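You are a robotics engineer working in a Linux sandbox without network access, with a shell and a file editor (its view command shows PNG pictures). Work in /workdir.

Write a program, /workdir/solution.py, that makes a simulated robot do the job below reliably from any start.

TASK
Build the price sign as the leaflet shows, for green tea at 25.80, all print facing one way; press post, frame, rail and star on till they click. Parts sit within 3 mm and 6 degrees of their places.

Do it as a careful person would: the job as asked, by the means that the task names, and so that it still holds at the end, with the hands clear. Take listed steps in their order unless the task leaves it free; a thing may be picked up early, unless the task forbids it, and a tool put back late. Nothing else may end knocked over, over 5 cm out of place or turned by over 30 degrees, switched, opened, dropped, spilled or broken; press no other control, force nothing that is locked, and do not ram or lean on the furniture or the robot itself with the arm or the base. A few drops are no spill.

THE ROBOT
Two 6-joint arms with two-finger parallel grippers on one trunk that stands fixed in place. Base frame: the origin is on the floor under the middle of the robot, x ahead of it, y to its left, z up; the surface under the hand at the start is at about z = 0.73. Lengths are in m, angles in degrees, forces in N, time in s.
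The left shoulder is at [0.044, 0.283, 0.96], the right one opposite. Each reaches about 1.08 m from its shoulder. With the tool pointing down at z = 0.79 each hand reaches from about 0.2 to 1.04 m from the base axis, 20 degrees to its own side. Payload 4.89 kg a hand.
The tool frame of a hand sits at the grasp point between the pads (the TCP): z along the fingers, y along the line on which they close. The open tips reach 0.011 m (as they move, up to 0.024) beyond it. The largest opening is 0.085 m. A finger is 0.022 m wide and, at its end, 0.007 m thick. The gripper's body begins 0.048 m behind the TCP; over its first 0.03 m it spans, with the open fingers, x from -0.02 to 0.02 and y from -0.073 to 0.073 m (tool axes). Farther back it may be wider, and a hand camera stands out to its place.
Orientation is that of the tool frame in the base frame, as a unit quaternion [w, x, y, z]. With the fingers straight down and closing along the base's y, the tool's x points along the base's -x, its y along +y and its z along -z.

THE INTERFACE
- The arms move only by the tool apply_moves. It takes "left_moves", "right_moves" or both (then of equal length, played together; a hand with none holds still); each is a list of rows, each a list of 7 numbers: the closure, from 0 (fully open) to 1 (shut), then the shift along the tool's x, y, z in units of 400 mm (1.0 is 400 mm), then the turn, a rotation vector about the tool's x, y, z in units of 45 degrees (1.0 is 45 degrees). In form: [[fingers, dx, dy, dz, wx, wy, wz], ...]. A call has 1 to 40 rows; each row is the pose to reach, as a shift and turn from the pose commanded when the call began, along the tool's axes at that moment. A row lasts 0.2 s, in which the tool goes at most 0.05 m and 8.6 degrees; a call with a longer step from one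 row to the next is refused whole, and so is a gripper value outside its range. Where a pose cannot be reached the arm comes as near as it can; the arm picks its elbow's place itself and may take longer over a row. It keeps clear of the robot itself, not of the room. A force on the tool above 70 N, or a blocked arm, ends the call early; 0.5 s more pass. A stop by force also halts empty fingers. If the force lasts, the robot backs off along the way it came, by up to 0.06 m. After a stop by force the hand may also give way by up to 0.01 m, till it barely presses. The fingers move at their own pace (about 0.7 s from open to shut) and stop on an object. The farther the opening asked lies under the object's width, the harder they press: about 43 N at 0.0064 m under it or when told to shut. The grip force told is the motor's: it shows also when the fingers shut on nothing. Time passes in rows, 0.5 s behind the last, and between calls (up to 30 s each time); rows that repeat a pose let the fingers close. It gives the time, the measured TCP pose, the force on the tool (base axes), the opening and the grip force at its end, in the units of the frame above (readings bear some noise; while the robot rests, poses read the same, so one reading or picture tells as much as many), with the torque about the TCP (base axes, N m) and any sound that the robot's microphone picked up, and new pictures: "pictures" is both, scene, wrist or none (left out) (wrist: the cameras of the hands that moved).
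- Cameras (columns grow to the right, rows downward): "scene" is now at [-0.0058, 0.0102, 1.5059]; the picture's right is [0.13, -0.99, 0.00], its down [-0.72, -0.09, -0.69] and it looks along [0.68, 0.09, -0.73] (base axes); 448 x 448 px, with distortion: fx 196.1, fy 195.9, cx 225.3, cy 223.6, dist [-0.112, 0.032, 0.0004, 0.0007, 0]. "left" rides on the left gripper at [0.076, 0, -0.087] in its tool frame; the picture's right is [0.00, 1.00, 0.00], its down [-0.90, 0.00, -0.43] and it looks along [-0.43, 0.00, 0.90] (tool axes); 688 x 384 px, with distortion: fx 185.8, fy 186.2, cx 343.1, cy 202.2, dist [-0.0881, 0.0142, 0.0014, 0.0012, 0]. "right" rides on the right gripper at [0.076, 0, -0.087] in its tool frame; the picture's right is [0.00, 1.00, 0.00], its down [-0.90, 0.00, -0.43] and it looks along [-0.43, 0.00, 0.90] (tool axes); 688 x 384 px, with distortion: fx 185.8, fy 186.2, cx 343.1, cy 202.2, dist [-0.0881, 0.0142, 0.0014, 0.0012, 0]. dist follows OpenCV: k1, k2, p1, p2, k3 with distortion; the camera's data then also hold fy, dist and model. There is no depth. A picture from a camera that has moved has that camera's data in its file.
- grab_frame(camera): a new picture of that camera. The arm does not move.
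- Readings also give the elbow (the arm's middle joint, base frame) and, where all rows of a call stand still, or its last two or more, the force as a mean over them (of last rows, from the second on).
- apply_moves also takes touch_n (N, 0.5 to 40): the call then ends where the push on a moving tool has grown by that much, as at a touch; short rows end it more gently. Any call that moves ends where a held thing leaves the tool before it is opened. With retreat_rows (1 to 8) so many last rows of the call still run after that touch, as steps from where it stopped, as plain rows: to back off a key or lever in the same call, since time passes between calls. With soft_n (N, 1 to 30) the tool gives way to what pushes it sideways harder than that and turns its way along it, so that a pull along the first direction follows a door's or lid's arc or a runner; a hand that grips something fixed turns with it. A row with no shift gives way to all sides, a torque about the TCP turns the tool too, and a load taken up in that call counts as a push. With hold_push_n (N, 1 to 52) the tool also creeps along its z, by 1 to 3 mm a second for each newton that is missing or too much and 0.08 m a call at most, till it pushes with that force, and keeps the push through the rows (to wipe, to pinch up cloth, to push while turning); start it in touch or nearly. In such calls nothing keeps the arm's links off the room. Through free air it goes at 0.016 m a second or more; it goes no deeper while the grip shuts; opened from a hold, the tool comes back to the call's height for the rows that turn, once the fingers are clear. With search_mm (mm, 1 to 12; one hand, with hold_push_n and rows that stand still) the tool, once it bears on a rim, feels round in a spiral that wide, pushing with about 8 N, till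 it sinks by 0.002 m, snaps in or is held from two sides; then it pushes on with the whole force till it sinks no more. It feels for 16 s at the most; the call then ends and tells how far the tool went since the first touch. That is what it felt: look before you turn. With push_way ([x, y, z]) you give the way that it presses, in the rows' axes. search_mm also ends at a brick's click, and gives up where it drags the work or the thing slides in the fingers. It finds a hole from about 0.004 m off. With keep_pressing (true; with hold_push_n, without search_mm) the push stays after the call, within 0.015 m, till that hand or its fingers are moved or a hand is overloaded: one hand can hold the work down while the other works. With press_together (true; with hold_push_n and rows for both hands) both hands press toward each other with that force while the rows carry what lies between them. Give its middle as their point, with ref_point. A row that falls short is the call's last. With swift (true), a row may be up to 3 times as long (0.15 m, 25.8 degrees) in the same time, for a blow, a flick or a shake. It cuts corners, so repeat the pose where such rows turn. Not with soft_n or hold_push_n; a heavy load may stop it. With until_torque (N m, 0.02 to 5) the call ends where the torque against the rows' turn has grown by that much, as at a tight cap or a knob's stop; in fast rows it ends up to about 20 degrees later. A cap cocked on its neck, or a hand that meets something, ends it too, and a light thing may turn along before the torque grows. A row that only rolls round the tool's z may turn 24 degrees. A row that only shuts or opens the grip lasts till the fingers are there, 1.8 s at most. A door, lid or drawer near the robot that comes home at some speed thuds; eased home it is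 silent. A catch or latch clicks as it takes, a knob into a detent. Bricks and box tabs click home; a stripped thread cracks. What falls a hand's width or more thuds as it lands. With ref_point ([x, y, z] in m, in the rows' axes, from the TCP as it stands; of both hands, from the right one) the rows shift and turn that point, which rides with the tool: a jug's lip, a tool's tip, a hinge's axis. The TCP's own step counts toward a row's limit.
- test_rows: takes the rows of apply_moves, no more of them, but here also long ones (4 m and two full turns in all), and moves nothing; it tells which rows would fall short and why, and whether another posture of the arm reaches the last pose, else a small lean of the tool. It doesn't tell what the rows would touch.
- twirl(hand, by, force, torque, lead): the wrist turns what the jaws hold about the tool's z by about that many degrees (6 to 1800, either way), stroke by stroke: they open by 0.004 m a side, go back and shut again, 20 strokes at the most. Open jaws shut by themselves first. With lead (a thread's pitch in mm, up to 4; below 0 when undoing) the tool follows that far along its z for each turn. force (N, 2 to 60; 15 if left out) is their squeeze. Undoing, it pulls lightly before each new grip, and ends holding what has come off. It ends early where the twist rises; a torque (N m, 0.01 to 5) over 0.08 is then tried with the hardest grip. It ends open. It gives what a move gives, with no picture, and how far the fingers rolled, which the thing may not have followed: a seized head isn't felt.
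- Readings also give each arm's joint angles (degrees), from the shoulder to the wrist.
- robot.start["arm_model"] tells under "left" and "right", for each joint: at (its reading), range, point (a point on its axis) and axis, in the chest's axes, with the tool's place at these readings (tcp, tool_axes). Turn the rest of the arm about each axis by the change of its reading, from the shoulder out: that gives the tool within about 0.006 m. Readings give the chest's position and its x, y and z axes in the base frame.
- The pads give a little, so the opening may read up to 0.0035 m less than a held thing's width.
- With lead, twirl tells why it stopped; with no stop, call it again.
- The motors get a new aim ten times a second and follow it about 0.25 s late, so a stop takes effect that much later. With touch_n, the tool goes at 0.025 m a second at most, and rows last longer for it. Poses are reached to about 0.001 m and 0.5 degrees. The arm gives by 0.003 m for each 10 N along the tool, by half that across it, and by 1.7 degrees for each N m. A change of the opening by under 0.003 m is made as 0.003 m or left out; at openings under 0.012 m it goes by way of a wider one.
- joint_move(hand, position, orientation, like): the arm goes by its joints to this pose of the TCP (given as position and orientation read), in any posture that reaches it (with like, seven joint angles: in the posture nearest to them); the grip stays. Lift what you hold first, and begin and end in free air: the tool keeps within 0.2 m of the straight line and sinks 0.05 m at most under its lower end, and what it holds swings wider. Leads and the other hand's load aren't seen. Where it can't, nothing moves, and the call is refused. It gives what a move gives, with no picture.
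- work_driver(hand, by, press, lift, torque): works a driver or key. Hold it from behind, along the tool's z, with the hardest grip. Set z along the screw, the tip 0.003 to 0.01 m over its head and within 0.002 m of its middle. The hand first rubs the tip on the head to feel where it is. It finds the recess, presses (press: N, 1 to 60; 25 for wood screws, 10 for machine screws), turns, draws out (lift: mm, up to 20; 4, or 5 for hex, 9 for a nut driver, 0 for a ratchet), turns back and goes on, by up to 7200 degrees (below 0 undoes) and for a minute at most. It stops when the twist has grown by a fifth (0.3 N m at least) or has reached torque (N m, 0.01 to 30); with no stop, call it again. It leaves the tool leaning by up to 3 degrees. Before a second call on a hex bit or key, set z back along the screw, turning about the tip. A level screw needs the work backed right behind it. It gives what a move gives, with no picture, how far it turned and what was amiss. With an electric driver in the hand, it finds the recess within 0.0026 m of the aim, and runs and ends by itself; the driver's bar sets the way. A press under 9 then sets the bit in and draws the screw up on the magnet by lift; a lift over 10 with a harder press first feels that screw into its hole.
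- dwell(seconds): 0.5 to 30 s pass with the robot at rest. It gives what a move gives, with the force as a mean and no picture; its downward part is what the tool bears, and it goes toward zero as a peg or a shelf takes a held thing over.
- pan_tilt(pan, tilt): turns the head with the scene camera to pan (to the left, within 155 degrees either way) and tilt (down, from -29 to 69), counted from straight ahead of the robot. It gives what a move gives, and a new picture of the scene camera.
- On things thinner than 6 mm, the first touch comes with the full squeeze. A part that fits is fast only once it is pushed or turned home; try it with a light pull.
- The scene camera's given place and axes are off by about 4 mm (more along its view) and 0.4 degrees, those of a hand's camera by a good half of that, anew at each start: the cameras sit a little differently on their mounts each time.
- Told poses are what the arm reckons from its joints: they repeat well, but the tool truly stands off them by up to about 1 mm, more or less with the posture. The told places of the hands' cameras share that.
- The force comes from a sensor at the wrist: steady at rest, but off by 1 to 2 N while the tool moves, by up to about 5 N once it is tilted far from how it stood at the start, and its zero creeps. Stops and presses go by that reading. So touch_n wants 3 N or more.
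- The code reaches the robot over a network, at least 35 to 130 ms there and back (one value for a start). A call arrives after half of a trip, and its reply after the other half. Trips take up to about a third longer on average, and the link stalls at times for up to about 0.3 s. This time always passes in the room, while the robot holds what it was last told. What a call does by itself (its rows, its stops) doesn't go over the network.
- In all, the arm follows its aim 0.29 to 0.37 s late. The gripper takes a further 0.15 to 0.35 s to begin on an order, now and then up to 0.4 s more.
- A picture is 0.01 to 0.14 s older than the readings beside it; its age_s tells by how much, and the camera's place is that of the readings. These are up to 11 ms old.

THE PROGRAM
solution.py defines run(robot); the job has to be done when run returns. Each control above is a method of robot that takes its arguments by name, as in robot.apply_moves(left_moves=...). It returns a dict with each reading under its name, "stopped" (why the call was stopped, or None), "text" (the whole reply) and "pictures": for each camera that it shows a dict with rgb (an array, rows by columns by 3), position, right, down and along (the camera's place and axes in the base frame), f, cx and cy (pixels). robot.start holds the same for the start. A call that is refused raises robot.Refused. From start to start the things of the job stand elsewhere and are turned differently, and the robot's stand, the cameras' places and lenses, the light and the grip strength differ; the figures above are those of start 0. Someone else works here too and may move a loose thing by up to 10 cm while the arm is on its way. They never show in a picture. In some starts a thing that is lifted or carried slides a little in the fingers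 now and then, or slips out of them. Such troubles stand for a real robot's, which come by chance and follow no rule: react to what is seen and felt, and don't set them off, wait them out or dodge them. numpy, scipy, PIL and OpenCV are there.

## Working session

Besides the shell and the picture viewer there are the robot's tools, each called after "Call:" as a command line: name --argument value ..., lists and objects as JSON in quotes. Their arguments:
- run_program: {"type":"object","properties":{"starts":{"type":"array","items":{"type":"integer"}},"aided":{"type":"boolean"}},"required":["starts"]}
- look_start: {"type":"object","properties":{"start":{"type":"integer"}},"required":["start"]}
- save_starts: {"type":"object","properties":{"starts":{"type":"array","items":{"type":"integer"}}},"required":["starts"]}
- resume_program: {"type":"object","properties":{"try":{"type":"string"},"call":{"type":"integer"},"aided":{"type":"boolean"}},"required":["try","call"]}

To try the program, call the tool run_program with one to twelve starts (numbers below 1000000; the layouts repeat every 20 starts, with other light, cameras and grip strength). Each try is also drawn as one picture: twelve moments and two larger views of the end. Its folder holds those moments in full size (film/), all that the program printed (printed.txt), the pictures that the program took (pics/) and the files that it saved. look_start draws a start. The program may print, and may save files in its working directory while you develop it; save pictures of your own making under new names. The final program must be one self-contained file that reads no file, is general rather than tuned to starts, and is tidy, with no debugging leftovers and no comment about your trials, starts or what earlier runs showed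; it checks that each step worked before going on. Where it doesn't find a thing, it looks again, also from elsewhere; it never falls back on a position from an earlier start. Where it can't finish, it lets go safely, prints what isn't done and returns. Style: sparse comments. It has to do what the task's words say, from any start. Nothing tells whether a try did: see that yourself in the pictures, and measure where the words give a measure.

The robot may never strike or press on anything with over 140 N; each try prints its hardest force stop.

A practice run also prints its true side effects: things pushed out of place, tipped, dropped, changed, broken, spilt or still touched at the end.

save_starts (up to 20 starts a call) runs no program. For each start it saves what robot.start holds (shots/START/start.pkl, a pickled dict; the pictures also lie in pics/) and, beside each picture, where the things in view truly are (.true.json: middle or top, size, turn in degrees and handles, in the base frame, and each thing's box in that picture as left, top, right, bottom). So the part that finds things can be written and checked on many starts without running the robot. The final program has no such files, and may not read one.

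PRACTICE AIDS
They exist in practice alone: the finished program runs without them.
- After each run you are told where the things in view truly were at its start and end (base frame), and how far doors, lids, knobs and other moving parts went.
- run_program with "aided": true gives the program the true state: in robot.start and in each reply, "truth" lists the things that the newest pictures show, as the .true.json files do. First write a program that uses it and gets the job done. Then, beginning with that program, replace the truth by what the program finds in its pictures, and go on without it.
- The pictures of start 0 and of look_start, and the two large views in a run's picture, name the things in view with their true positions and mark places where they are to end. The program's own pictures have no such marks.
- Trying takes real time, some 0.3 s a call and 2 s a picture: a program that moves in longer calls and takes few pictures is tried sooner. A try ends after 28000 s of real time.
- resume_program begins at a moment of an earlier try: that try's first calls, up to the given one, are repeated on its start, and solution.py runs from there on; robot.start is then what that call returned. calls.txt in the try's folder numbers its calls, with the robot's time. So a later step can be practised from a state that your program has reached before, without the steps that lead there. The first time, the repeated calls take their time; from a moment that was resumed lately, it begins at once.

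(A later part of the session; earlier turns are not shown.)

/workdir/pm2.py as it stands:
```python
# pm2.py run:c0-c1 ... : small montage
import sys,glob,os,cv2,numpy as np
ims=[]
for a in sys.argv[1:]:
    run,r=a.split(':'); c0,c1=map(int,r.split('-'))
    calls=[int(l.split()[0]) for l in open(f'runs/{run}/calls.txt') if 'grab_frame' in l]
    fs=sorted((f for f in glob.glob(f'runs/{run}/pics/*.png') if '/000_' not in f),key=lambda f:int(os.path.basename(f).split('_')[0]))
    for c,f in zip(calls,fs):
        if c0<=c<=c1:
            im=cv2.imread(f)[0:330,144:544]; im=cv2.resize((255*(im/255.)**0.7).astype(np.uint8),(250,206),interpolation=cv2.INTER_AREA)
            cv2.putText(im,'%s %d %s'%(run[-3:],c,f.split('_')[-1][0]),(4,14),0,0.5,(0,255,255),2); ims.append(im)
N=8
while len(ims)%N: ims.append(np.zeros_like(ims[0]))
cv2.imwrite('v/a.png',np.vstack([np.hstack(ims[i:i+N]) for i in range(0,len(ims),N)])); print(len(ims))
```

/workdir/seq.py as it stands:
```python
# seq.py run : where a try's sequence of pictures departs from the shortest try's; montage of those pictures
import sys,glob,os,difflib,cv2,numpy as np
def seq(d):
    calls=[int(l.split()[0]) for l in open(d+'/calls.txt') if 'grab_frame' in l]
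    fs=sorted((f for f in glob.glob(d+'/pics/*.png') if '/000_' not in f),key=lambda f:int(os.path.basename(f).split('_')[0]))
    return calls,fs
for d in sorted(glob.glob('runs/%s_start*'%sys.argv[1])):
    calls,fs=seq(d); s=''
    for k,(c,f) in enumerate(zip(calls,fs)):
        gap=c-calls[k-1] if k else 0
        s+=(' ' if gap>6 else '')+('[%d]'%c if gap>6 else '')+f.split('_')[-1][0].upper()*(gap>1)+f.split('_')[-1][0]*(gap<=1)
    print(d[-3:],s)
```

Call:
run_program --starts '[130,131,132,133,134,135,136,137,138,139]'

```text
start 130: the program ran to its end; ended at 600 s after 346 calls; force stops 0; side effects: none; picture: runs/039_start130/film.png
truly, at the start (base frame, m): sign foot middle [0.662, 0.047, 0.746], turned -68.0 degrees; figure eight tile middle [0.562, -0.135, 0.768], turned -94.0 degrees; point tile middle [0.554, -0.243, 0.768], turned -94.0 degrees; figure two tile middle [0.55, -0.297, 0.768], turned -94.0 degrees; figure zero tile middle [0.616, -0.16, 0.79], turned -94.0 degrees; white currency tile middle [0.612, -0.218, 0.79], turned -94.0 degrees; figure five tile middle [0.603, -0.334, 0.79], turned -94.0 degrees; green tea card middle [0.641, 0.342, 0.766], turned -96.0 degrees; sign post middle [0.712, -0.382, 0.74], turned 161.0 degrees; sign frame middle [0.743, 0.323, 0.813], turned -88.0 degrees; top rail middle [0.519, 0.298, 0.743], turned -94.0 degrees; orange star middle [0.742, -0.278, 0.772], turned -77.0 degrees; figure nine tile middle [0.608, -0.276, 0.79], turned -94.0 degrees; figure six tile middle [0.546, -0.351, 0.768], turned -94.0 degrees; figure three tile middle [0.558, -0.189, 0.768], turned -94.0 degrees; tile rack middle [0.582, -0.245, 0.752], turned -94.0 degrees
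truly, at the end (base frame, m): sign foot middle [0.451, 0.034, 0.746], turned 180.0 degrees; figure eight tile middle [0.441, 0.051, 0.856], turned -180.0 degrees; point tile middle [0.471, 0.051, 0.856], turned -180.0 degrees; figure two tile middle [0.545, 0.051, 0.856], turned -180.0 degrees; figure zero tile middle [0.397, 0.05, 0.856], turned -180.0 degrees; white currency tile middle [0.355, 0.05, 0.856], turned -180.0 degrees; figure five tile middle [0.502, 0.05, 0.856], turned -180.0 degrees; green tea card middle [0.452, 0.02, 0.918], turned -180.0 degrees; sign post middle [0.451, 0.034, 0.779], turned 180.0 degrees; sign frame middle [0.451, 0.034, 0.874], turned -180.0 degrees; top rail middle [0.451, 0.02, 0.953], turned -180.0 degrees; orange star middle [0.451, 0.02, 0.987], turned -180.0 degrees; figure six tile middle [0.537, -0.35, 0.768], turned -96.0 degrees; peach tea card middle [0.592, 0.346, 0.766], turned -96.0 degrees; figure nine tile middle [0.601, -0.276, 0.79], turned -96.0 degrees; figure three tile middle [0.553, -0.188, 0.768], turned -96.0 degrees

start 131: the program ran to its end; ended at 620 s after 357 calls; force stops 0; side effects: none; picture: runs/039_start131/film.png
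truly, at the start (base frame, m): sign foot middle [0.552, 0.017, 0.746], turned 148.0 degrees; figure eight tile middle [0.613, -0.163, 0.768], turned -89.0 degrees; point tile middle [0.616, -0.27, 0.768], turned -89.0 degrees; figure two tile middle [0.617, -0.324, 0.768], turned -89.0 degrees; figure zero tile middle [0.67, -0.182, 0.79], turned -89.0 degrees; white currency tile middle [0.671, -0.24, 0.79], turned -89.0 degrees; figure five tile middle [0.674, -0.356, 0.79], turned -89.0 degrees; green tea card middle [0.632, 0.304, 0.766], turned -95.0 degrees; sign post middle [0.813, -0.275, 0.74], turned -65.0 degrees; sign frame middle [0.723, 0.309, 0.813], turned -88.0 degrees; top rail middle [0.524, 0.294, 0.743], turned -86.0 degrees; orange star middle [0.745, -0.25, 0.772], turned -90.0 degrees; figure nine tile middle [0.673, -0.298, 0.79], turned -89.0 degrees; figure six tile middle [0.619, -0.378, 0.768], turned -89.0 degrees; figure three tile middle [0.615, -0.216, 0.768], turned -89.0 degrees; tile rack middle [0.644, -0.27, 0.752], turned -89.0 degrees
truly, at the end (base frame, m): sign foot middle [0.449, 0.01, 0.746], turned -180.0 degrees; figure eight tile middle [0.438, 0.026, 0.856], turned -180.0 degrees; point tile middle [0.468, 0.026, 0.856], turned -180.0 degrees; figure two tile middle [0.542, 0.026, 0.856], turned -180.0 degrees; figure zero tile middle [0.395, 0.025, 0.856], turned -180.0 degrees; white currency tile middle [0.353, 0.025, 0.856], turned -179.0 degrees; figure five tile middle [0.5, 0.026, 0.856], turned -180.0 degrees; green tea card middle [0.45, -0.005, 0.918], turned -180.0 degrees; sign post middle [0.449, 0.01, 0.779], turned 0.0 degrees; sign frame middle [0.449, 0.01, 0.874], turned -180.0 degrees; top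 rail middle [0.449, -0.004, 0.953], turned 0.0 degrees; orange star middle [0.449, -0.004, 0.987], turned -180.0 degrees; peach tea card middle [0.583, 0.308, 0.766], turned -95.0 degrees; figure six tile middle [0.615, -0.379, 0.768], turned -89.0 degrees; figure nine tile middle [0.669, -0.298, 0.79], turned -89.0 degrees; card rack middle [0.608, 0.306, 0.742], turned -95.0 degrees

start 132: the program ran to its end; ended at 628 s after 359 calls; force stops 0; side effects: none; picture: runs/039_start132/film.png
truly, at the start (base frame, m): sign foot middle [0.657, -0.044, 0.746], turned 100.0 degrees; figure eight tile middle [0.534, -0.218, 0.768], turned -84.0 degrees; point tile middle [0.545, -0.325, 0.768], turned -84.0 degrees; figure two tile middle [0.55, -0.379, 0.768], turned -84.0 degrees; figure zero tile middle [0.592, -0.233, 0.79], turned -84.0 degrees; white currency tile middle [0.598, -0.291, 0.79], turned -84.0 degrees; figure five tile middle [0.609, -0.406, 0.79], turned -84.0 degrees; green tea card middle [0.582, 0.295, 0.766], turned -90.0 degrees; sign post middle [0.543, 0.059, 0.74], turned 109.0 degrees; sign frame middle [0.764, 0.303, 0.803], turned 9.0 degrees; top rail middle [0.473, 0.179, 0.743], turned -85.0 degrees; orange star middle [0.695, -0.309, 0.772], turned -93.0 degrees; figure nine tile middle [0.603, -0.348, 0.79], turned -84.0 degrees; figure six tile middle [0.556, -0.433, 0.768], turned -84.0 degrees; figure three tile middle [0.539, -0.271, 0.768], turned -84.0 degrees; tile rack middle [0.573, -0.322, 0.752], turned -84.0 degrees
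truly, at the end (base frame, m): sign foot middle [0.38, -0.069, 0.746], turned -180.0 degrees; figure eight tile middle [0.369, -0.054, 0.856], turned 180.0 degrees; point tile middle [0.4, -0.054, 0.856], turned 180.0 degrees; figure two tile middle [0.475, -0.054, 0.856], turned 180.0 degrees; figure zero tile middle [0.326, -0.053, 0.856], turned -180.0 degrees; white currency tile middle [0.285, -0.053, 0.856], turned 180.0 degrees; figure five tile middle [0.432, -0.054, 0.856], turned 180.0 degrees; green tea card middle [0.381, -0.083, 0.918], turned 180.0 degrees; sign post middle [0.38, -0.069, 0.779], turned 0.0 degrees; sign frame middle [0.38, -0.069, 0.874], turned 180.0 degrees; top rail middle [0.38, -0.083, 0.953], turned 0.0 degrees; orange star middle [0.38, -0.083, 0.987], turned -180.0 degrees; figure six tile middle [0.555, -0.433, 0.768], turned -84.0 degrees; peach tea card middle [0.532, 0.295, 0.766], turned -90.0 degrees; figure nine tile middle [0.602, -0.348, 0.79], turned -84.0 degrees; figure three tile middle [0.538, -0.272, 0.768], turned -84.0 degrees

start 133: the program ran to its end; ended at 791 s after 432 calls; force stops 0; side effects: none; picture: runs/039_start133/film.png
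truly, at the start (base frame, m): sign foot middle [0.779, 0.028, 0.746], turned -179.0 degrees; figure eight tile middle [0.638, -0.184, 0.768], turned -76.0 degrees; point tile middle [0.664, -0.289, 0.768], turned -76.0 degrees; figure two tile middle [0.677, -0.341, 0.768], turned -76.0 degrees; figure zero tile middle [0.697, -0.191, 0.79], turned -76.0 degrees; white currency tile middle [0.711, -0.247, 0.79], turned -76.0 degrees; figure five tile middle [0.739, -0.36, 0.79], turned -76.0 degrees; green tea card middle [0.743, 0.281, 0.766], turned -85.0 degrees; sign post middle [0.628, -0.05, 0.74], turned 70.0 degrees; sign frame middle [0.848, 0.29, 0.813], turned -98.0 degrees; top rail middle [0.625, 0.248, 0.743], turned -84.0 degrees; orange star middle [0.839, -0.335, 0.772], turned -89.0 degrees; figure six tile middle [0.69, -0.394, 0.768], turned -76.0 degrees; figure nine tile middle [0.725, -0.303, 0.79], turned -76.0 degrees; peach tea card middle [0.694, 0.277, 0.766], turned -85.0 degrees; figure three tile middle [0.651, -0.236, 0.768], turned -76.0 degrees
truly, at the end (base frame, m): sign foot middle [0.468, 0.06, 0.746], turned 180.0 degrees; figure eight tile middle [0.456, 0.076, 0.856], turned 180.0 degrees; point tile middle [0.488, 0.076, 0.856], turned -180.0 degrees; figure two tile middle [0.562, 0.076, 0.856], turned 180.0 degrees; figure zero tile middle [0.414, 0.076, 0.856], turned -180.0 degrees; white currency tile middle [0.372, 0.076, 0.856], turned -180.0 degrees; figure five tile middle [0.519, 0.076, 0.856], turned 180.0 degrees; green tea card middle [0.468, 0.046, 0.918], turned 180.0 degrees; sign post middle [0.468, 0.06, 0.779], turned -1.0 degrees; sign frame middle [0.468, 0.06, 0.874], turned -180.0 degrees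; top rail middle [0.468, 0.046, 0.953], turned 0.0 degrees; orange star middle [0.468, 0.046, 0.987], turned -180.0 degrees; figure six tile middle [0.689, -0.394, 0.768], turned -76.0 degrees; figure three tile middle [0.65, -0.236, 0.768], turned -76.0 degrees; figure nine tile middle [0.725, -0.304, 0.79], turned -76.0 degrees; peach tea card middle [0.693, 0.277, 0.766], turned -85.0 degrees

start 134: the program ran to its end; ended at 661 s after 392 calls; force stops 0; side effects: none; picture: runs/039_start134/film.png
truly, at the start (base frame, m): sign foot middle [0.637, 0.04, 0.746], turned 14.0 degrees; figure eight tile middle [0.657, -0.132, 0.768], turned -113.0 degrees; point tile middle [0.614, -0.231, 0.768], turned -113.0 degrees; figure two tile middle [0.593, -0.281, 0.768], turned -113.0 degrees; figure zero tile middle [0.7, -0.173, 0.79], turned -113.0 degrees; white currency tile middle [0.677, -0.227, 0.79], turned -113.0 degrees; figure five tile middle [0.631, -0.333, 0.79], turned -113.0 degrees; green tea card middle [0.678, 0.325, 0.766], turned -91.0 degrees; sign post middle [0.849, -0.041, 0.74], turned -99.0 degrees; sign frame middle [0.769, 0.343, 0.813], turned -87.0 degrees; top rail middle [0.569, 0.37, 0.743], turned -89.0 degrees; orange star middle [0.795, -0.2, 0.772], turned -90.0 degrees; figure nine tile middle [0.654, -0.28, 0.79], turned -113.0 degrees; figure six tile middle [0.571, -0.33, 0.768], turned -113.0 degrees; figure three tile middle [0.635, -0.181, 0.768], turned -113.0 degrees; tile rack middle [0.64, -0.242, 0.752], turned -113.0 degrees
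truly, at the end (base frame, m): sign foot middle [0.446, 0.017, 0.746], turned 180.0 degrees; figure eight tile middle [0.435, 0.033, 0.856], turned 180.0 degrees; point tile middle [0.466, 0.033, 0.856], turned -180.0 degrees; figure two tile middle [0.54, 0.033, 0.856], turned -180.0 degrees; figure zero tile middle [0.392, 0.033, 0.856], turned -180.0 degrees; white currency tile middle [0.351, 0.033, 0.856], turned -180.0 degrees; figure five tile middle [0.498, 0.033, 0.856], turned -180.0 degrees; green tea card middle [0.447, 0.002, 0.918], turned -180.0 degrees; sign post middle [0.446, 0.017, 0.779], turned 0.0 degrees; sign frame middle [0.446, 0.017, 0.874], turned -180.0 degrees; top rail middle [0.446, 0.003, 0.953], turned 180.0 degrees; orange star middle [0.446, 0.003, 0.987], turned -180.0 degrees; figure six tile middle [0.571, -0.33, 0.768], turned -113.0 degrees; peach tea card middle [0.629, 0.325, 0.766], turned -91.0 degrees; figure nine tile middle [0.653, -0.28, 0.79], turned -113.0 degrees; card rack middle [0.654, 0.325, 0.742], turned -91.0 degrees

start 135: the program ran to its end; ended at 628 s after 368 calls; force stops 0; side effects: none; picture: runs/039_start135/film.png
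truly, at the start (base frame, m): sign foot middle [0.738, 0.117, 0.746], turned -119.0 degrees; figure eight tile middle [0.69, -0.072, 0.768], turned -85.0 degrees; point tile middle [0.7, -0.18, 0.768], turned -85.0 degrees; figure two tile middle [0.705, -0.233, 0.768], turned -85.0 degrees; figure zero tile middle [0.747, -0.088, 0.79], turned -85.0 degrees; white currency tile middle [0.753, -0.146, 0.79], turned -85.0 degrees; figure five tile middle [0.764, -0.261, 0.79], turned -85.0 degrees; green tea card middle [0.758, 0.365, 0.766], turned -84.0 degrees; sign post middle [0.672, 0.205, 0.74], turned -169.0 degrees; sign frame middle [0.927, 0.429, 0.803], turned -163.0 degrees; top rail middle [0.618, 0.392, 0.743], turned -82.0 degrees; orange star middle [0.857, -0.163, 0.772], turned -87.0 degrees; figure six tile middle [0.71, -0.287, 0.768], turned -85.0 degrees; figure nine tile middle [0.758, -0.203, 0.79], turned -85.0 degrees; figure three tile middle [0.695, -0.126, 0.768], turned -85.0 degrees; tile rack middle [0.728, -0.177, 0.752], turned -85.0 degrees
truly, at the end (base frame, m): sign foot middle [0.456, 0.022, 0.746], turned -180.0 degrees; figure eight tile middle [0.444, 0.037, 0.856], turned -180.0 degrees; point tile middle [0.476, 0.038, 0.856], turned -180.0 degrees; figure two tile middle [0.549, 0.038, 0.856], turned -179.0 degrees; figure zero tile middle [0.401, 0.037, 0.856], turned -180.0 degrees; white currency tile middle [0.36, 0.037, 0.856], turned -180.0 degrees; figure five tile middle [0.507, 0.038, 0.856], turned -180.0 degrees; green tea card middle [0.456, 0.007, 0.918], turned -179.0 degrees; sign post middle [0.456, 0.022, 0.779], turned -180.0 degrees; sign frame middle [0.456, 0.022, 0.874], turned -180.0 degrees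; top rail middle [0.456, 0.008, 0.953], turned -180.0 degrees; orange star middle [0.456, 0.008, 0.987], turned -180.0 degrees; peach tea card middle [0.708, 0.36, 0.766], turned -84.0 degrees

start 136: the program ran to its end; ended at 659 s after 389 calls; force stops 0; side effects: none; picture: runs/039_start136/film.png
truly, at the start (base frame, m): sign foot middle [0.577, 0.039, 0.746], turned -122.0 degrees; figure eight tile middle [0.524, -0.202, 0.768], turned -81.0 degrees; point tile middle [0.541, -0.309, 0.768], turned -81.0 degrees; figure two tile middle [0.55, -0.362, 0.768], turned -81.0 degrees; figure zero tile middle [0.583, -0.214, 0.79], turned -81.0 degrees; white currency tile middle [0.592, -0.272, 0.79], turned -81.0 degrees; figure five tile middle [0.61, -0.386, 0.79], turned -81.0 degrees; green tea card middle [0.591, 0.32, 0.766], turned -89.0 degrees; sign post middle [0.751, -0.233, 0.74], turned 79.0 degrees; sign frame middle [0.681, 0.3, 0.813], turned -97.0 degrees; top rail middle [0.476, 0.33, 0.743], turned -94.0 degrees; orange star middle [0.695, -0.25, 0.772], turned -90.0 degrees; peach tea card middle [0.541, 0.319, 0.766], turned -89.0 degrees; figure nine tile middle [0.601, -0.329, 0.79], turned -81.0 degrees; card rack middle [0.566, 0.319, 0.742], turned -89.0 degrees; figure three tile middle [0.533, -0.256, 0.768], turned -81.0 degrees
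truly, at the end (base frame, m): sign foot middle [0.45, 0.02, 0.746], turned 180.0 degrees; figure eight tile middle [0.438, 0.036, 0.856], turned 180.0 degrees; point tile middle [0.47, 0.036, 0.856], turned 180.0 degrees; figure two tile middle [0.543, 0.036, 0.856], turned 180.0 degrees; figure zero tile middle [0.396, 0.036, 0.856], turned -180.0 degrees; white currency tile middle [0.354, 0.036, 0.856], turned 180.0 degrees; figure five tile middle [0.5, 0.036, 0.856], turned 180.0 degrees; green tea card middle [0.45, 0.006, 0.918], turned 180.0 degrees; sign post middle [0.45, 0.02, 0.779], turned 0.0 degrees; sign frame middle [0.45, 0.02, 0.874], turned 180.0 degrees; top rail middle [0.45, 0.006, 0.953], turned 180.0 degrees; orange star middle [0.45, 0.006, 0.987], turned -180.0 degrees; figure six tile middle [0.558, -0.416, 0.768], turned -81.0 degrees; peach tea card middle [0.541, 0.319, 0.766], turned -89.0 degrees; figure nine tile middle [0.601, -0.329, 0.79], turned -81.0 degrees; figure three tile middle [0.533, -0.256, 0.768], turned -81.0 degrees

start 137: the program ran to its end; ended at 637 s after 366 calls; force stops 0; side effects: none; picture: runs/039_start137/film.png
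truly, at the start (base frame, m): sign foot middle [0.646, -0.043, 0.746], turned 31.0 degrees; figure eight tile middle [0.666, -0.238, 0.768], turned -86.0 degrees; point tile middle [0.673, -0.346, 0.768], turned -86.0 degrees; figure two tile middle [0.676, -0.399, 0.768], turned -86.0 degrees; figure zero tile middle [0.723, -0.255, 0.79], turned -86.0 degrees; white currency tile middle [0.727, -0.313, 0.79], turned -86.0 degrees; figure five tile middle [0.734, -0.429, 0.79], turned -86.0 degrees; green tea card middle [0.754, 0.263, 0.766], turned -85.0 degrees; sign post middle [0.848, -0.386, 0.74], turned 141.0 degrees; sign frame middle [0.828, -0.003, 0.803], turned 100.0 degrees; top rail middle [0.628, 0.23, 0.743], turned -92.0 degrees; orange star middle [0.853, -0.287, 0.772], turned -86.0 degrees; figure nine tile middle [0.731, -0.371, 0.79], turned -86.0 degrees; figure three tile middle [0.67, -0.292, 0.768], turned -86.0 degrees; figure six tile middle [0.68, -0.453, 0.768], turned -86.0 degrees; tile rack middle [0.701, -0.344, 0.752], turned -86.0 degrees
truly, at the end (base frame, m): sign foot middle [0.461, -0.05, 0.746], turned -180.0 degrees; figure eight tile middle [0.45, -0.034, 0.856], turned 180.0 degrees; point tile middle [0.48, -0.034, 0.856], turned -180.0 degrees; figure two tile middle [0.555, -0.034, 0.856], turned -180.0 degrees; figure zero tile middle [0.407, -0.035, 0.856], turned -180.0 degrees; white currency tile middle [0.366, -0.035, 0.856], turned -180.0 degrees; figure five tile middle [0.512, -0.034, 0.856], turned -180.0 degrees; green tea card middle [0.461, -0.065, 0.918], turned -180.0 degrees; sign post middle [0.461, -0.05, 0.779], turned 0.0 degrees; sign frame middle [0.461, -0.05, 0.874], turned -180.0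 degrees; top rail middle [0.461, -0.064, 0.953], turned 0.0 degrees; orange star middle [0.461, -0.064, 0.987], turned -180.0 degrees; figure six tile middle [0.679, -0.454, 0.768], turned -86.0 degrees; figure three tile middle [0.669, -0.292, 0.768], turned -86.0 degrees; figure nine tile middle [0.73, -0.371, 0.79], turned -86.0 degrees

start 138: the program ran to its end; ended at 710 s after 401 calls; force stops 0; side effects: none; picture: runs/039_start138/film.png
truly, at the start (base frame, m): sign foot middle [0.711, 0.01, 0.746], turned 58.0 degrees; figure eight tile middle [0.612, -0.167, 0.768], turned -89.0 degrees; point tile middle [0.614, -0.275, 0.768], turned -89.0 degrees; figure two tile middle [0.615, -0.329, 0.768], turned -89.0 degrees; figure zero tile middle [0.668, -0.186, 0.79], turned -89.0 degrees; white currency tile middle [0.669, -0.244, 0.79], turned -89.0 degrees; figure five tile middle [0.672, -0.36, 0.79], turned -89.0 degrees; green tea card middle [0.7, 0.31, 0.766], turned -84.0 degrees; sign post middle [0.76, -0.234, 0.75], turned -171.0 degrees; sign frame middle [0.793, 0.263, 0.813], turned -93.0 degrees; top rail middle [0.578, 0.22, 0.743], turned -94.0 degrees; orange star middle [0.792, -0.254, 0.772], turned -95.0 degrees; peach tea card middle [0.65, 0.305, 0.766], turned -84.0 degrees; card rack middle [0.675, 0.308, 0.742], turned -84.0 degrees; frame rest middle [0.793, 0.263, 0.747], turned -93.0 degrees; figure three tile middle [0.613, -0.221, 0.768], turned -89.0 degrees
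truly, at the end (base frame, m): sign foot middle [0.416, -0.04, 0.746], turned -180.0 degrees; figure eight tile middle [0.405, -0.024, 0.856], turned 180.0 degrees; point tile middle [0.436, -0.024, 0.856], turned 179.0 degrees; figure two tile middle [0.51, -0.025, 0.856], turned 180.0 degrees; figure zero tile middle [0.361, -0.024, 0.856], turned 180.0 degrees; white currency tile middle [0.32, -0.024, 0.856], turned -180.0 degrees; figure five tile middle [0.466, -0.025, 0.856], turned 180.0 degrees; green tea card middle [0.415, -0.055, 0.918], turned 180.0 degrees; sign post middle [0.416, -0.04, 0.779], turned 0.0 degrees; sign frame middle [0.416, -0.04, 0.874], turned 180.0 degrees; top rail middle [0.415, -0.054, 0.953], turned 0.0 degrees; orange star middle [0.415, -0.054, 0.987], turned 180.0 degrees; figure six tile middle [0.615, -0.383, 0.768], turned -88.0 degrees; figure nine tile middle [0.668, -0.302, 0.79], turned -88.0 degrees; peach tea card middle [0.65, 0.305, 0.766], turned -84.0 degrees; figure three tile middle [0.61, -0.221, 0.768], turned -88.0 degrees

start 139: the program ran to its end; ended at 656 s after 384 calls; force stops 0; side effects: none; picture: runs/039_start139/film.png
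truly, at the start (base frame, m): sign foot middle [0.593, 0.038, 0.746], turned -150.0 degrees; figure eight tile middle [0.522, -0.146, 0.768], turned -84.0 degrees; point tile middle [0.532, -0.253, 0.768], turned -84.0 degrees; figure two tile middle [0.538, -0.307, 0.768], turned -84.0 degrees; figure zero tile middle [0.58, -0.161, 0.79], turned -84.0 degrees; white currency tile middle [0.585, -0.219, 0.79], turned -84.0 degrees; figure five tile middle [0.597, -0.334, 0.79], turned -84.0 degrees; green tea card middle [0.596, 0.328, 0.766], turned -86.0 degrees; sign post middle [0.465, -0.109, 0.74], turned -10.0 degrees; sign frame middle [0.773, 0.298, 0.803], turned 5.0 degrees; top rail middle [0.468, 0.305, 0.743], turned -78.0 degrees; orange star middle [0.686, -0.265, 0.772], turned -86.0 degrees; frame rest middle [0.695, 0.305, 0.747], turned -90.0 degrees; figure nine tile middle [0.591, -0.277, 0.79], turned -84.0 degrees; peach tea card middle [0.546, 0.325, 0.766], turned -86.0 degrees; card rack middle [0.571, 0.327, 0.742], turned -86.0 degrees
truly, at the end (base frame, m): sign foot middle [0.452, 0.041, 0.746], turned -180.0 degrees; figure eight tile middle [0.441, 0.056, 0.856], turned -180.0 degrees; point tile middle [0.472, 0.056, 0.856], turned -180.0 degrees; figure two tile middle [0.545, 0.057, 0.856], turned -180.0 degrees; figure zero tile middle [0.397, 0.056, 0.856], turned -180.0 degrees; white currency tile middle [0.356, 0.056, 0.856], turned -180.0 degrees; figure five tile middle [0.502, 0.056, 0.856], turned -180.0 degrees; green tea card middle [0.452, 0.026, 0.918], turned -180.0 degrees; sign post middle [0.452, 0.041, 0.779], turned 0.0 degrees; sign frame middle [0.452, 0.04, 0.874], turned -180.0 degrees; top rail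 middle [0.452, 0.026, 0.953], turned 0.0 degrees; orange star middle [0.452, 0.026, 0.987], turned -180.0 degrees; figure six tile middle [0.54, -0.361, 0.768], turned -85.0 degrees; peach tea card middle [0.546, 0.325, 0.766], turned -86.0 degrees; figure nine tile middle [0.589, -0.277, 0.79], turned -85.0 degrees; figure three tile middle [0.525, -0.199, 0.768], turned -85.0 degrees
```

```bash
cd /workdir; cmp solution.py solution_038.py && cmp solution.py runs/039_start139/solution.py && echo same; wc -c runs/039_*/printed.txt runs/038_*/printed.txt; for d in runs/038_* runs/039_*; do echo "$d dwell at: $(grep dwell $d/calls.txt | awk '{printf "%s ",$1}')"; done; python3 seq.py 039 | cut -c1-700; python3 fronts.py 039; sed -n 130,175p src/e_rig.py
```

```text
same
0 runs/039_start130/printed.txt
0 runs/039_start131/printed.txt
0 runs/039_start132/printed.txt
0 runs/039_start133/printed.txt
0 runs/039_start134/printed.txt
0 runs/039_start135/printed.txt
0 runs/039_start136/printed.txt
0 runs/039_start137/printed.txt
0 runs/039_start138/printed.txt
0 runs/039_start139/printed.txt
0 runs/038_start123/printed.txt
0 total
runs/038_start123 dwell at: 148 253 380 404 425 
runs/039_start130 dwell at: 
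runs/039_start131 dwell at: 
runs/039_start132 dwell at: 
runs/039_start133 dwell at: 66 194 
runs/039_start134 dwell at: 164 
runs/039_start135 dwell at: 
runs/039_start136 dwell at: 
runs/039_start137 dwell at: 
runs/039_start138 dwell at: 
runs/039_start139 dwell at: 315 
130 sLLLRRRLL [34]LLLLRRRRRRRR [68]RlRl [81]LLL [95]LrLr [109]RRR [123]RlRl [135]LRR [148]RlRl [160]LRR [173]RlRl [185]LRR [198]RlRl [210]LRR [223]RlRl [235]LRR [248]RlRl [260]LLL [274]LrLr [286]RLL [299]LrLr [314]RRR [328]RlRl [340]LLL
131 sLLLRRRLL [34]LLLLRRRRRRRR [70]RlL [84]LrLr [97]RLL [110]LrLr [124]RRR [138]RlRl [150]LRR [163]RlRl [175]LRR [188]RlRl [200]LRR [213]RlRl [225]LRR [238]RlRl [250]LRR [263]RlRlLLL [287]LrLr [299]RLL [312]LrLr [325]RRR [339]RlRl [351]LLL
132 sLLLRRRRR [34]LLLLRRRRRRRR [69]RlRlRl [87]L [95]LL [108]LrLr [123]RRR [138]RlRl [150]LRR [163]RlRl [175]LRR [188]RlRl [200]LRR [213]RlRl [225]LRR [238]RlRl [250]LRR [263]RlRl [275]LLL [289]LrLr [301]RLL [314]LrLr [327]RRR [341]RlRl [353]LLL
133 sLLLRRRLL [34]LLLLRRRRRRRR [70]LRRRRR [89]RlRl [103]LLL [117]LrLr [132]RRR [146]RlRl [158]LRR [171]RlRl [183]LRR [198]RRRRRRR [220]LrRlL [240]LrR [254]RlRl [266]LRR [280]RlRl [292]LRR [305]RlRl [317]LRR [330]RlRl [342]LLL [356]LrLr [368]RLL [381]LrLrLr [399]RRR [413]RlRl [426]LLL
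134 sLLLRRRLL [36]LLLLRRRRRRRR [72]RlL [86]LrLr [99]RLL [112]LrLr [127]RRR [141]RlRl [153]LRR [168]RRRRRR [186]RlRl [198]LRR [211]RlRlRl [227]LRR [240]RlRlRl [256]LRR [269]RlRl [281]LRR [294]RlRl [306]LLL [320]LrLr [332]RLL [345]LrLr [360]RRR [374]RlRl [386]LLL
135 sLLLRRRLL [34]LLLLRRRRRRLLLLLLLLL [86]LrLr [100]RLL [113]LrLr [129]RRR [143]RlRl [155]LRR [168]RlRl [180]LRR [193]RlRl [205]LRR [218]RlRl [230]LRR [243]RlRl [255]LRR [268]RlRl [280]LLL [294]LrLr [306]RLL [319]LrLrLr [336]RRR [350]RlRl [362]LLL
136 sLLLRRRLL [34]LLLLRRRRRRRR [70]RlL [84]LrLr [98]RLL [111]LrLr [125]RRR [139]RlRlRl [155]LRR [169]RRRRRR [188]RlRl [200]LRR [213]RlRl [225]LRR [238]RlRl [250]LRR [263]RlRl [275]LRR [288]RlRl [300]LLL [314]LrLr [326]RLL [339]LrLrLr [357]RRR [371]RlRl [383]LLL
137 sLLLRRRRR [34]LLLLRRRRRRRRRRRRRR [83]RlRl [97]L [106]RR [116]RlRl [132]LRR [145]RlRl [157]LRR [170]RlRl [182]LRR [195]RlRl [207]LRR [220]RlRlLRR [243]RlRl [255]LRR [268]RlRl [280]LLL [294]LrLr [306]RLL [319]LrLr [334]RRR [348]RlRl [360]LLL
138 sLLLRRRRR [34]LLLLRRRRRRRR [70]RlL [83]LrR [96]RlRl [110]L [118]LL [130]LrLr [146]RRR [160]RlRl [172]LRR [185]RlRl [197]LRR [210]RlRl [222]LRR [235]RlRl [247]LRR [260]RlRl [272]LRR [285]RlRlLLL [309]LrLr [321]RLL [334]LrLr [348]RRRRRRRRR [376]LrRlRl [394]LLL
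139 sLLLRRRLL [34]LLLLRRRRRRRL [69]LrLrLrLr [91]R [99]LL [110]LrLr [125]RRR [140]RlRl [152]LRR [165]RlRl [177]LRR [190]RlRl [202]LRR [215]RlRl [227]LRR [240]RlRl [252]LRR [265]RlRl [277]LLL [291]LrLr [303]RLL [319]LLLLLL [337]LrLr [351]RRR [365]RlRl [378]LLL
                if np.linalg.norm(v[3:]) > 2.6:
                    break
                rows.append([self.closure[hand]] + (v / np.repeat([0.4, np.pi / 4], 3)).tolist())
            path = path[len(rows):]
            self.read(self.robot.apply_moves(**{hand + "_moves": rows}, **options))
            stopped = self.reply["stopped"]
            if stopped and self.held[hand] and not options:
                self.read(self.robot.dwell(seconds=1.0))
            self.check_hold()
            if stopped:
                return stopped
        return None

    def check_hold(self):
        for hand, load in self.held.items():
            if load and self.width[hand] < EMPTY:
                self.poses[load[0]] = self.carried(hand)
                self.held[hand] = None
                raise Dropped(f"the {load[0]} has left the {hand} hand")

    def line(self, hand, T, step=0.03, **options):
        return self.follow(hand, between(self.tool[hand], T, step, 6.0), **options)

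    def settle(self, hand, T):
        """Takes out what is left between the tool and T."""
        for _ in range(3):
            distance, angle = apart(self.tool[hand], T)
            if distance < 0.0003 and angle < 0.15:
                break
            self.line(hand, T)

    def fingers(self, hand, width):
        closure = float(np.clip(1 - width / OPEN, 0, 1))
        if closure != self.closure[hand]:
            self.closure[hand] = closure
            self.follow(hand, [self.tool[hand]])

    def route(self, hand, goal):
        """A clear way to the goal: straight if it can be, else up, across and down, else any way round."""
        arm, start = self.arms[hand], self.tool[hand]
        q0, q1 = self.posture(hand), arm.solve(goal)
        if q1 is None:
            return None
        clearance = self.gauge(hand, beside=self.tool[OTHER[hand]])
        step = 0.03 if self.held[hand] else 0.042
        first, last = (min(clearance(T, 2.0) - 0.002, 0.008) for T in (start, goal))
```

View /workdir/v/a.png

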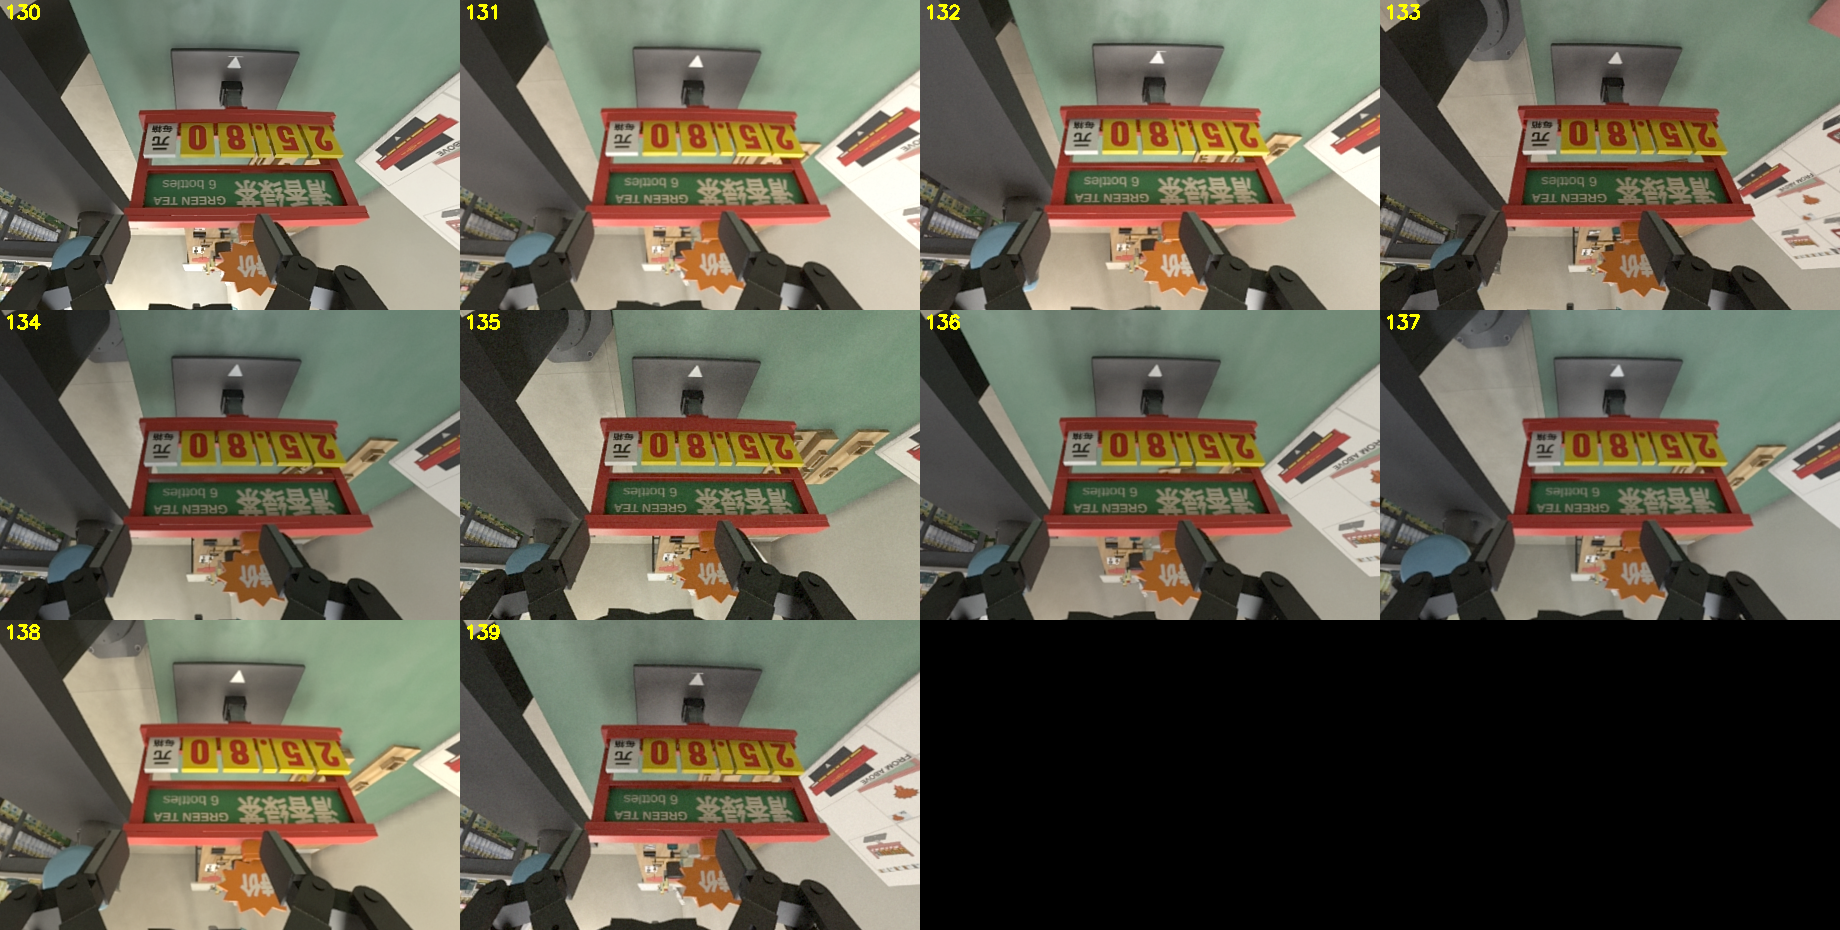

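```bash
cd /workdir && python3 pm2.py 039_start133:58-72 039_start133:186-202 039_start134:156-172 039_start136:158-173 039_start138:346-378 039_start139:305-323 039_start135:52-80 039_start137:52-78; for s in 133:60-70 136:159-169 138:349-362; do n=${s%:*}; r=${s#*:}; echo "$n: $(sed -n "${r%-*},${r#*-}p" runs/039_start$n/calls.txt | awk '{printf "%s:%s:%s ",$1,$2,substr($4,1,1)}')"; done
```

```text
56
133: 60:143.1:a 61:143.2:g 62:144.2:a 63:146.6:a 64:148.2:a 65:149.8:a 66:151.4:d 67:154.0:a 68:158.0:a 69:161.1:a 70:161.2:g 
136: 159:285.8:a 160:289.5:a 161:289.6:g 162:290.6:a 163:293.2:a 164:294.7:a 165:296.2:a 166:298.5:a 167:302.9:a 168:304.5:a 169:304.6:g 
138: 349:603.8:a 350:603.9:g 351:605.5:a 352:610.4:a 353:616.3:a 354:617.2:a 355:617.3:g 356:619.9:a 357:620.0:g 358:623.4:a 359:623.5:g 360:627.7:a 361:627.8:g 362:637.5:a 
```

View /workdir/v/a.png

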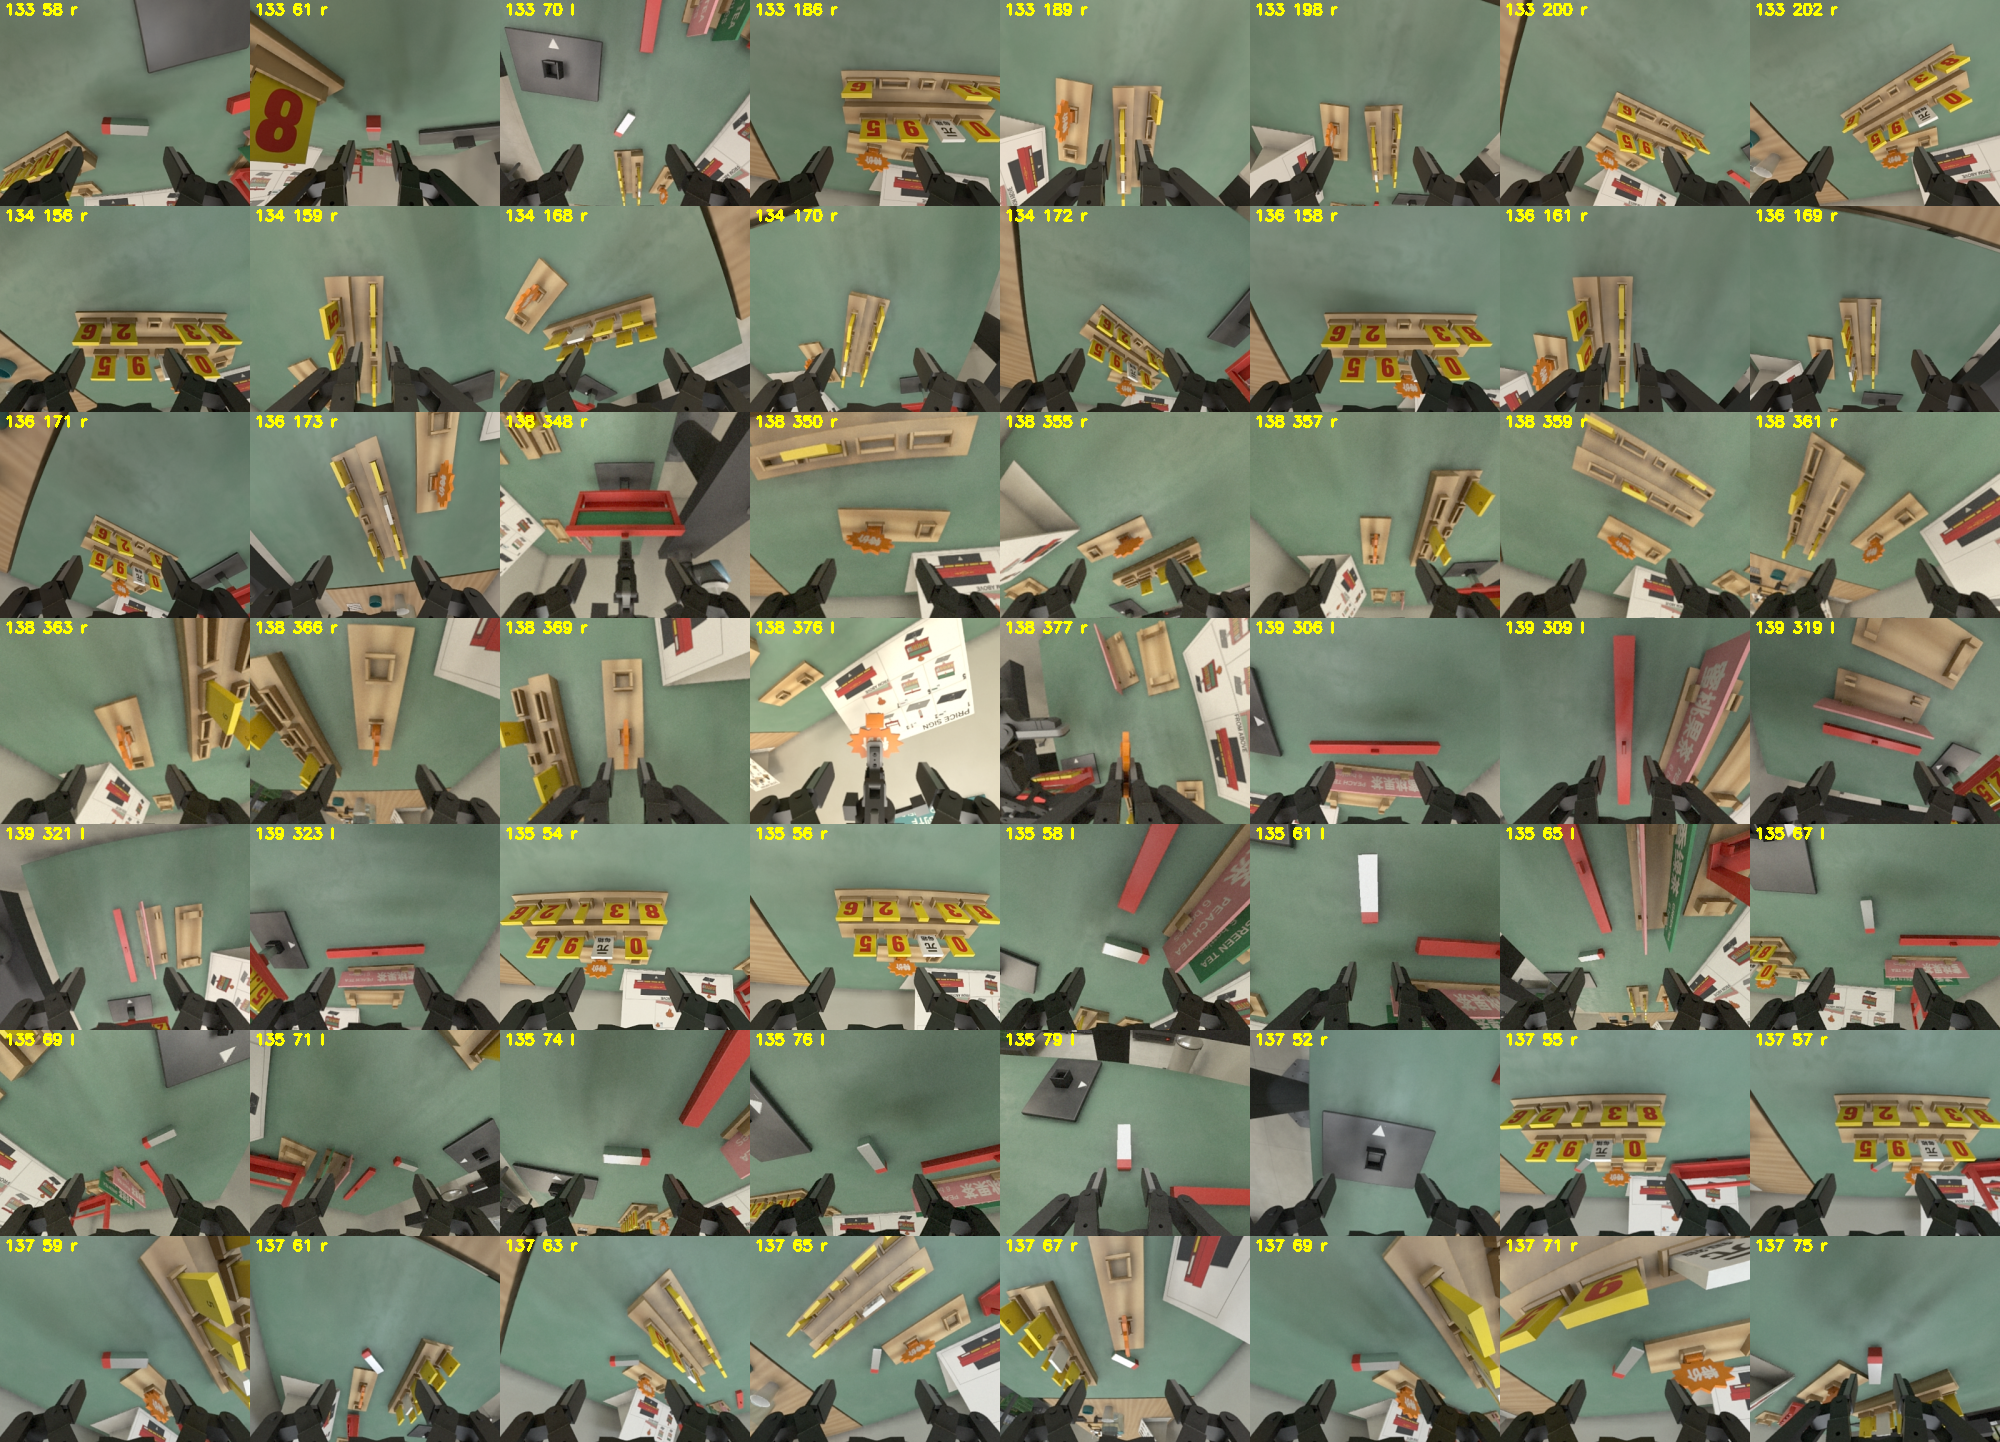

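```bash
cd /workdir && python3 pm2.py 038_start123:138-158 038_start123:243-263; grep -nE "#" solution.py | grep -v "^[0-9]*: *# ----" | head; grep -nE "open\(|pickle|truth|print\(|\bimport\b" solution.py; tail -14 solution.py
```

```text
16
2:import itertools
4:import cv2
5:import numpy as np
6:from scipy import ndimage
7:from scipy.optimize import linear_sum_assignment
8:from scipy.spatial import ConvexHull
9:from scipy.spatial.transform import Rotation
1401:    def read_print(self, name, views):
1622:            self.read_print(name, views)
1787:    def show_print(self, hand, again):
1803:                self.read_print(name, [view])
1838:                self.show_print(hand, again)
2103:        print(f"Stopped: {trouble}. Not fitted: {', '.join(missing)}.")
2106:        print(f"In doubt: {doubt}.")
            except (Trouble, self.robot.Refused) as trouble:
                self.doubts.append(str(trouble))


def run(robot):
    job = Job(robot)
    try:
        job.build()
    except (Trouble, robot.Refused) as trouble:
        missing = [step.name for step in STEPS if step.name not in job.built]
        print(f"Stopped: {trouble}. Not fitted: {', '.join(missing)}.")
    job.clear_hands()
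    for doubt in job.doubts:
        print(f"In doubt: {doubt}.")
```

View /workdir/v/a.png

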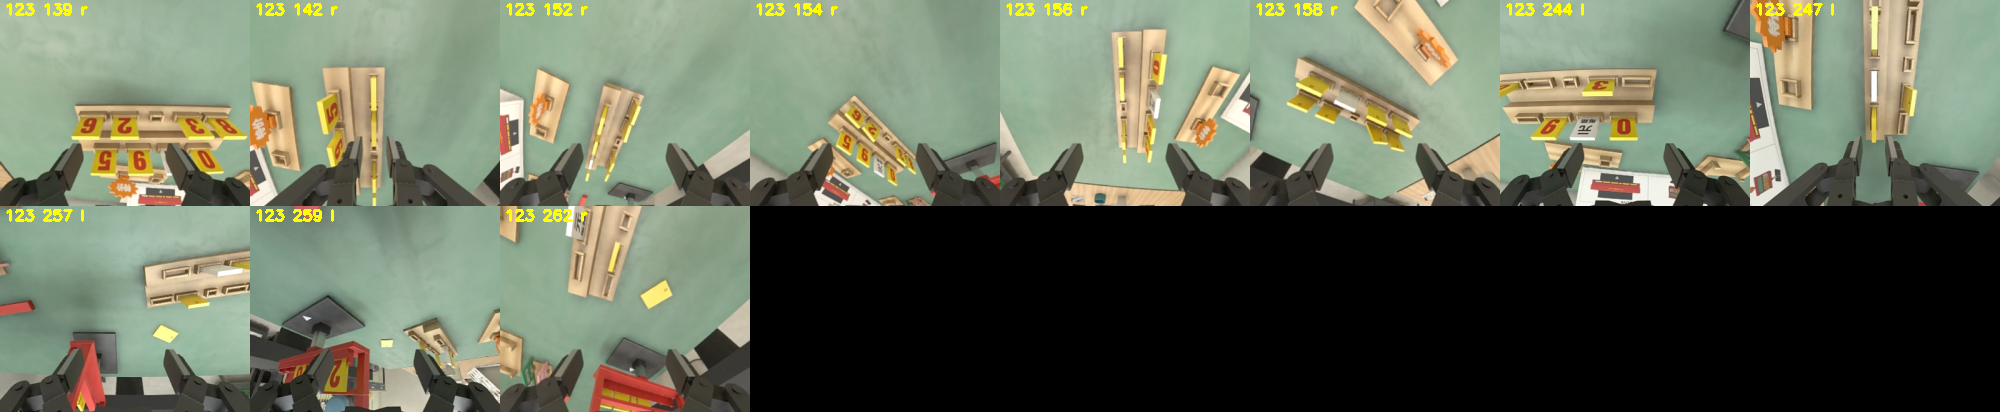

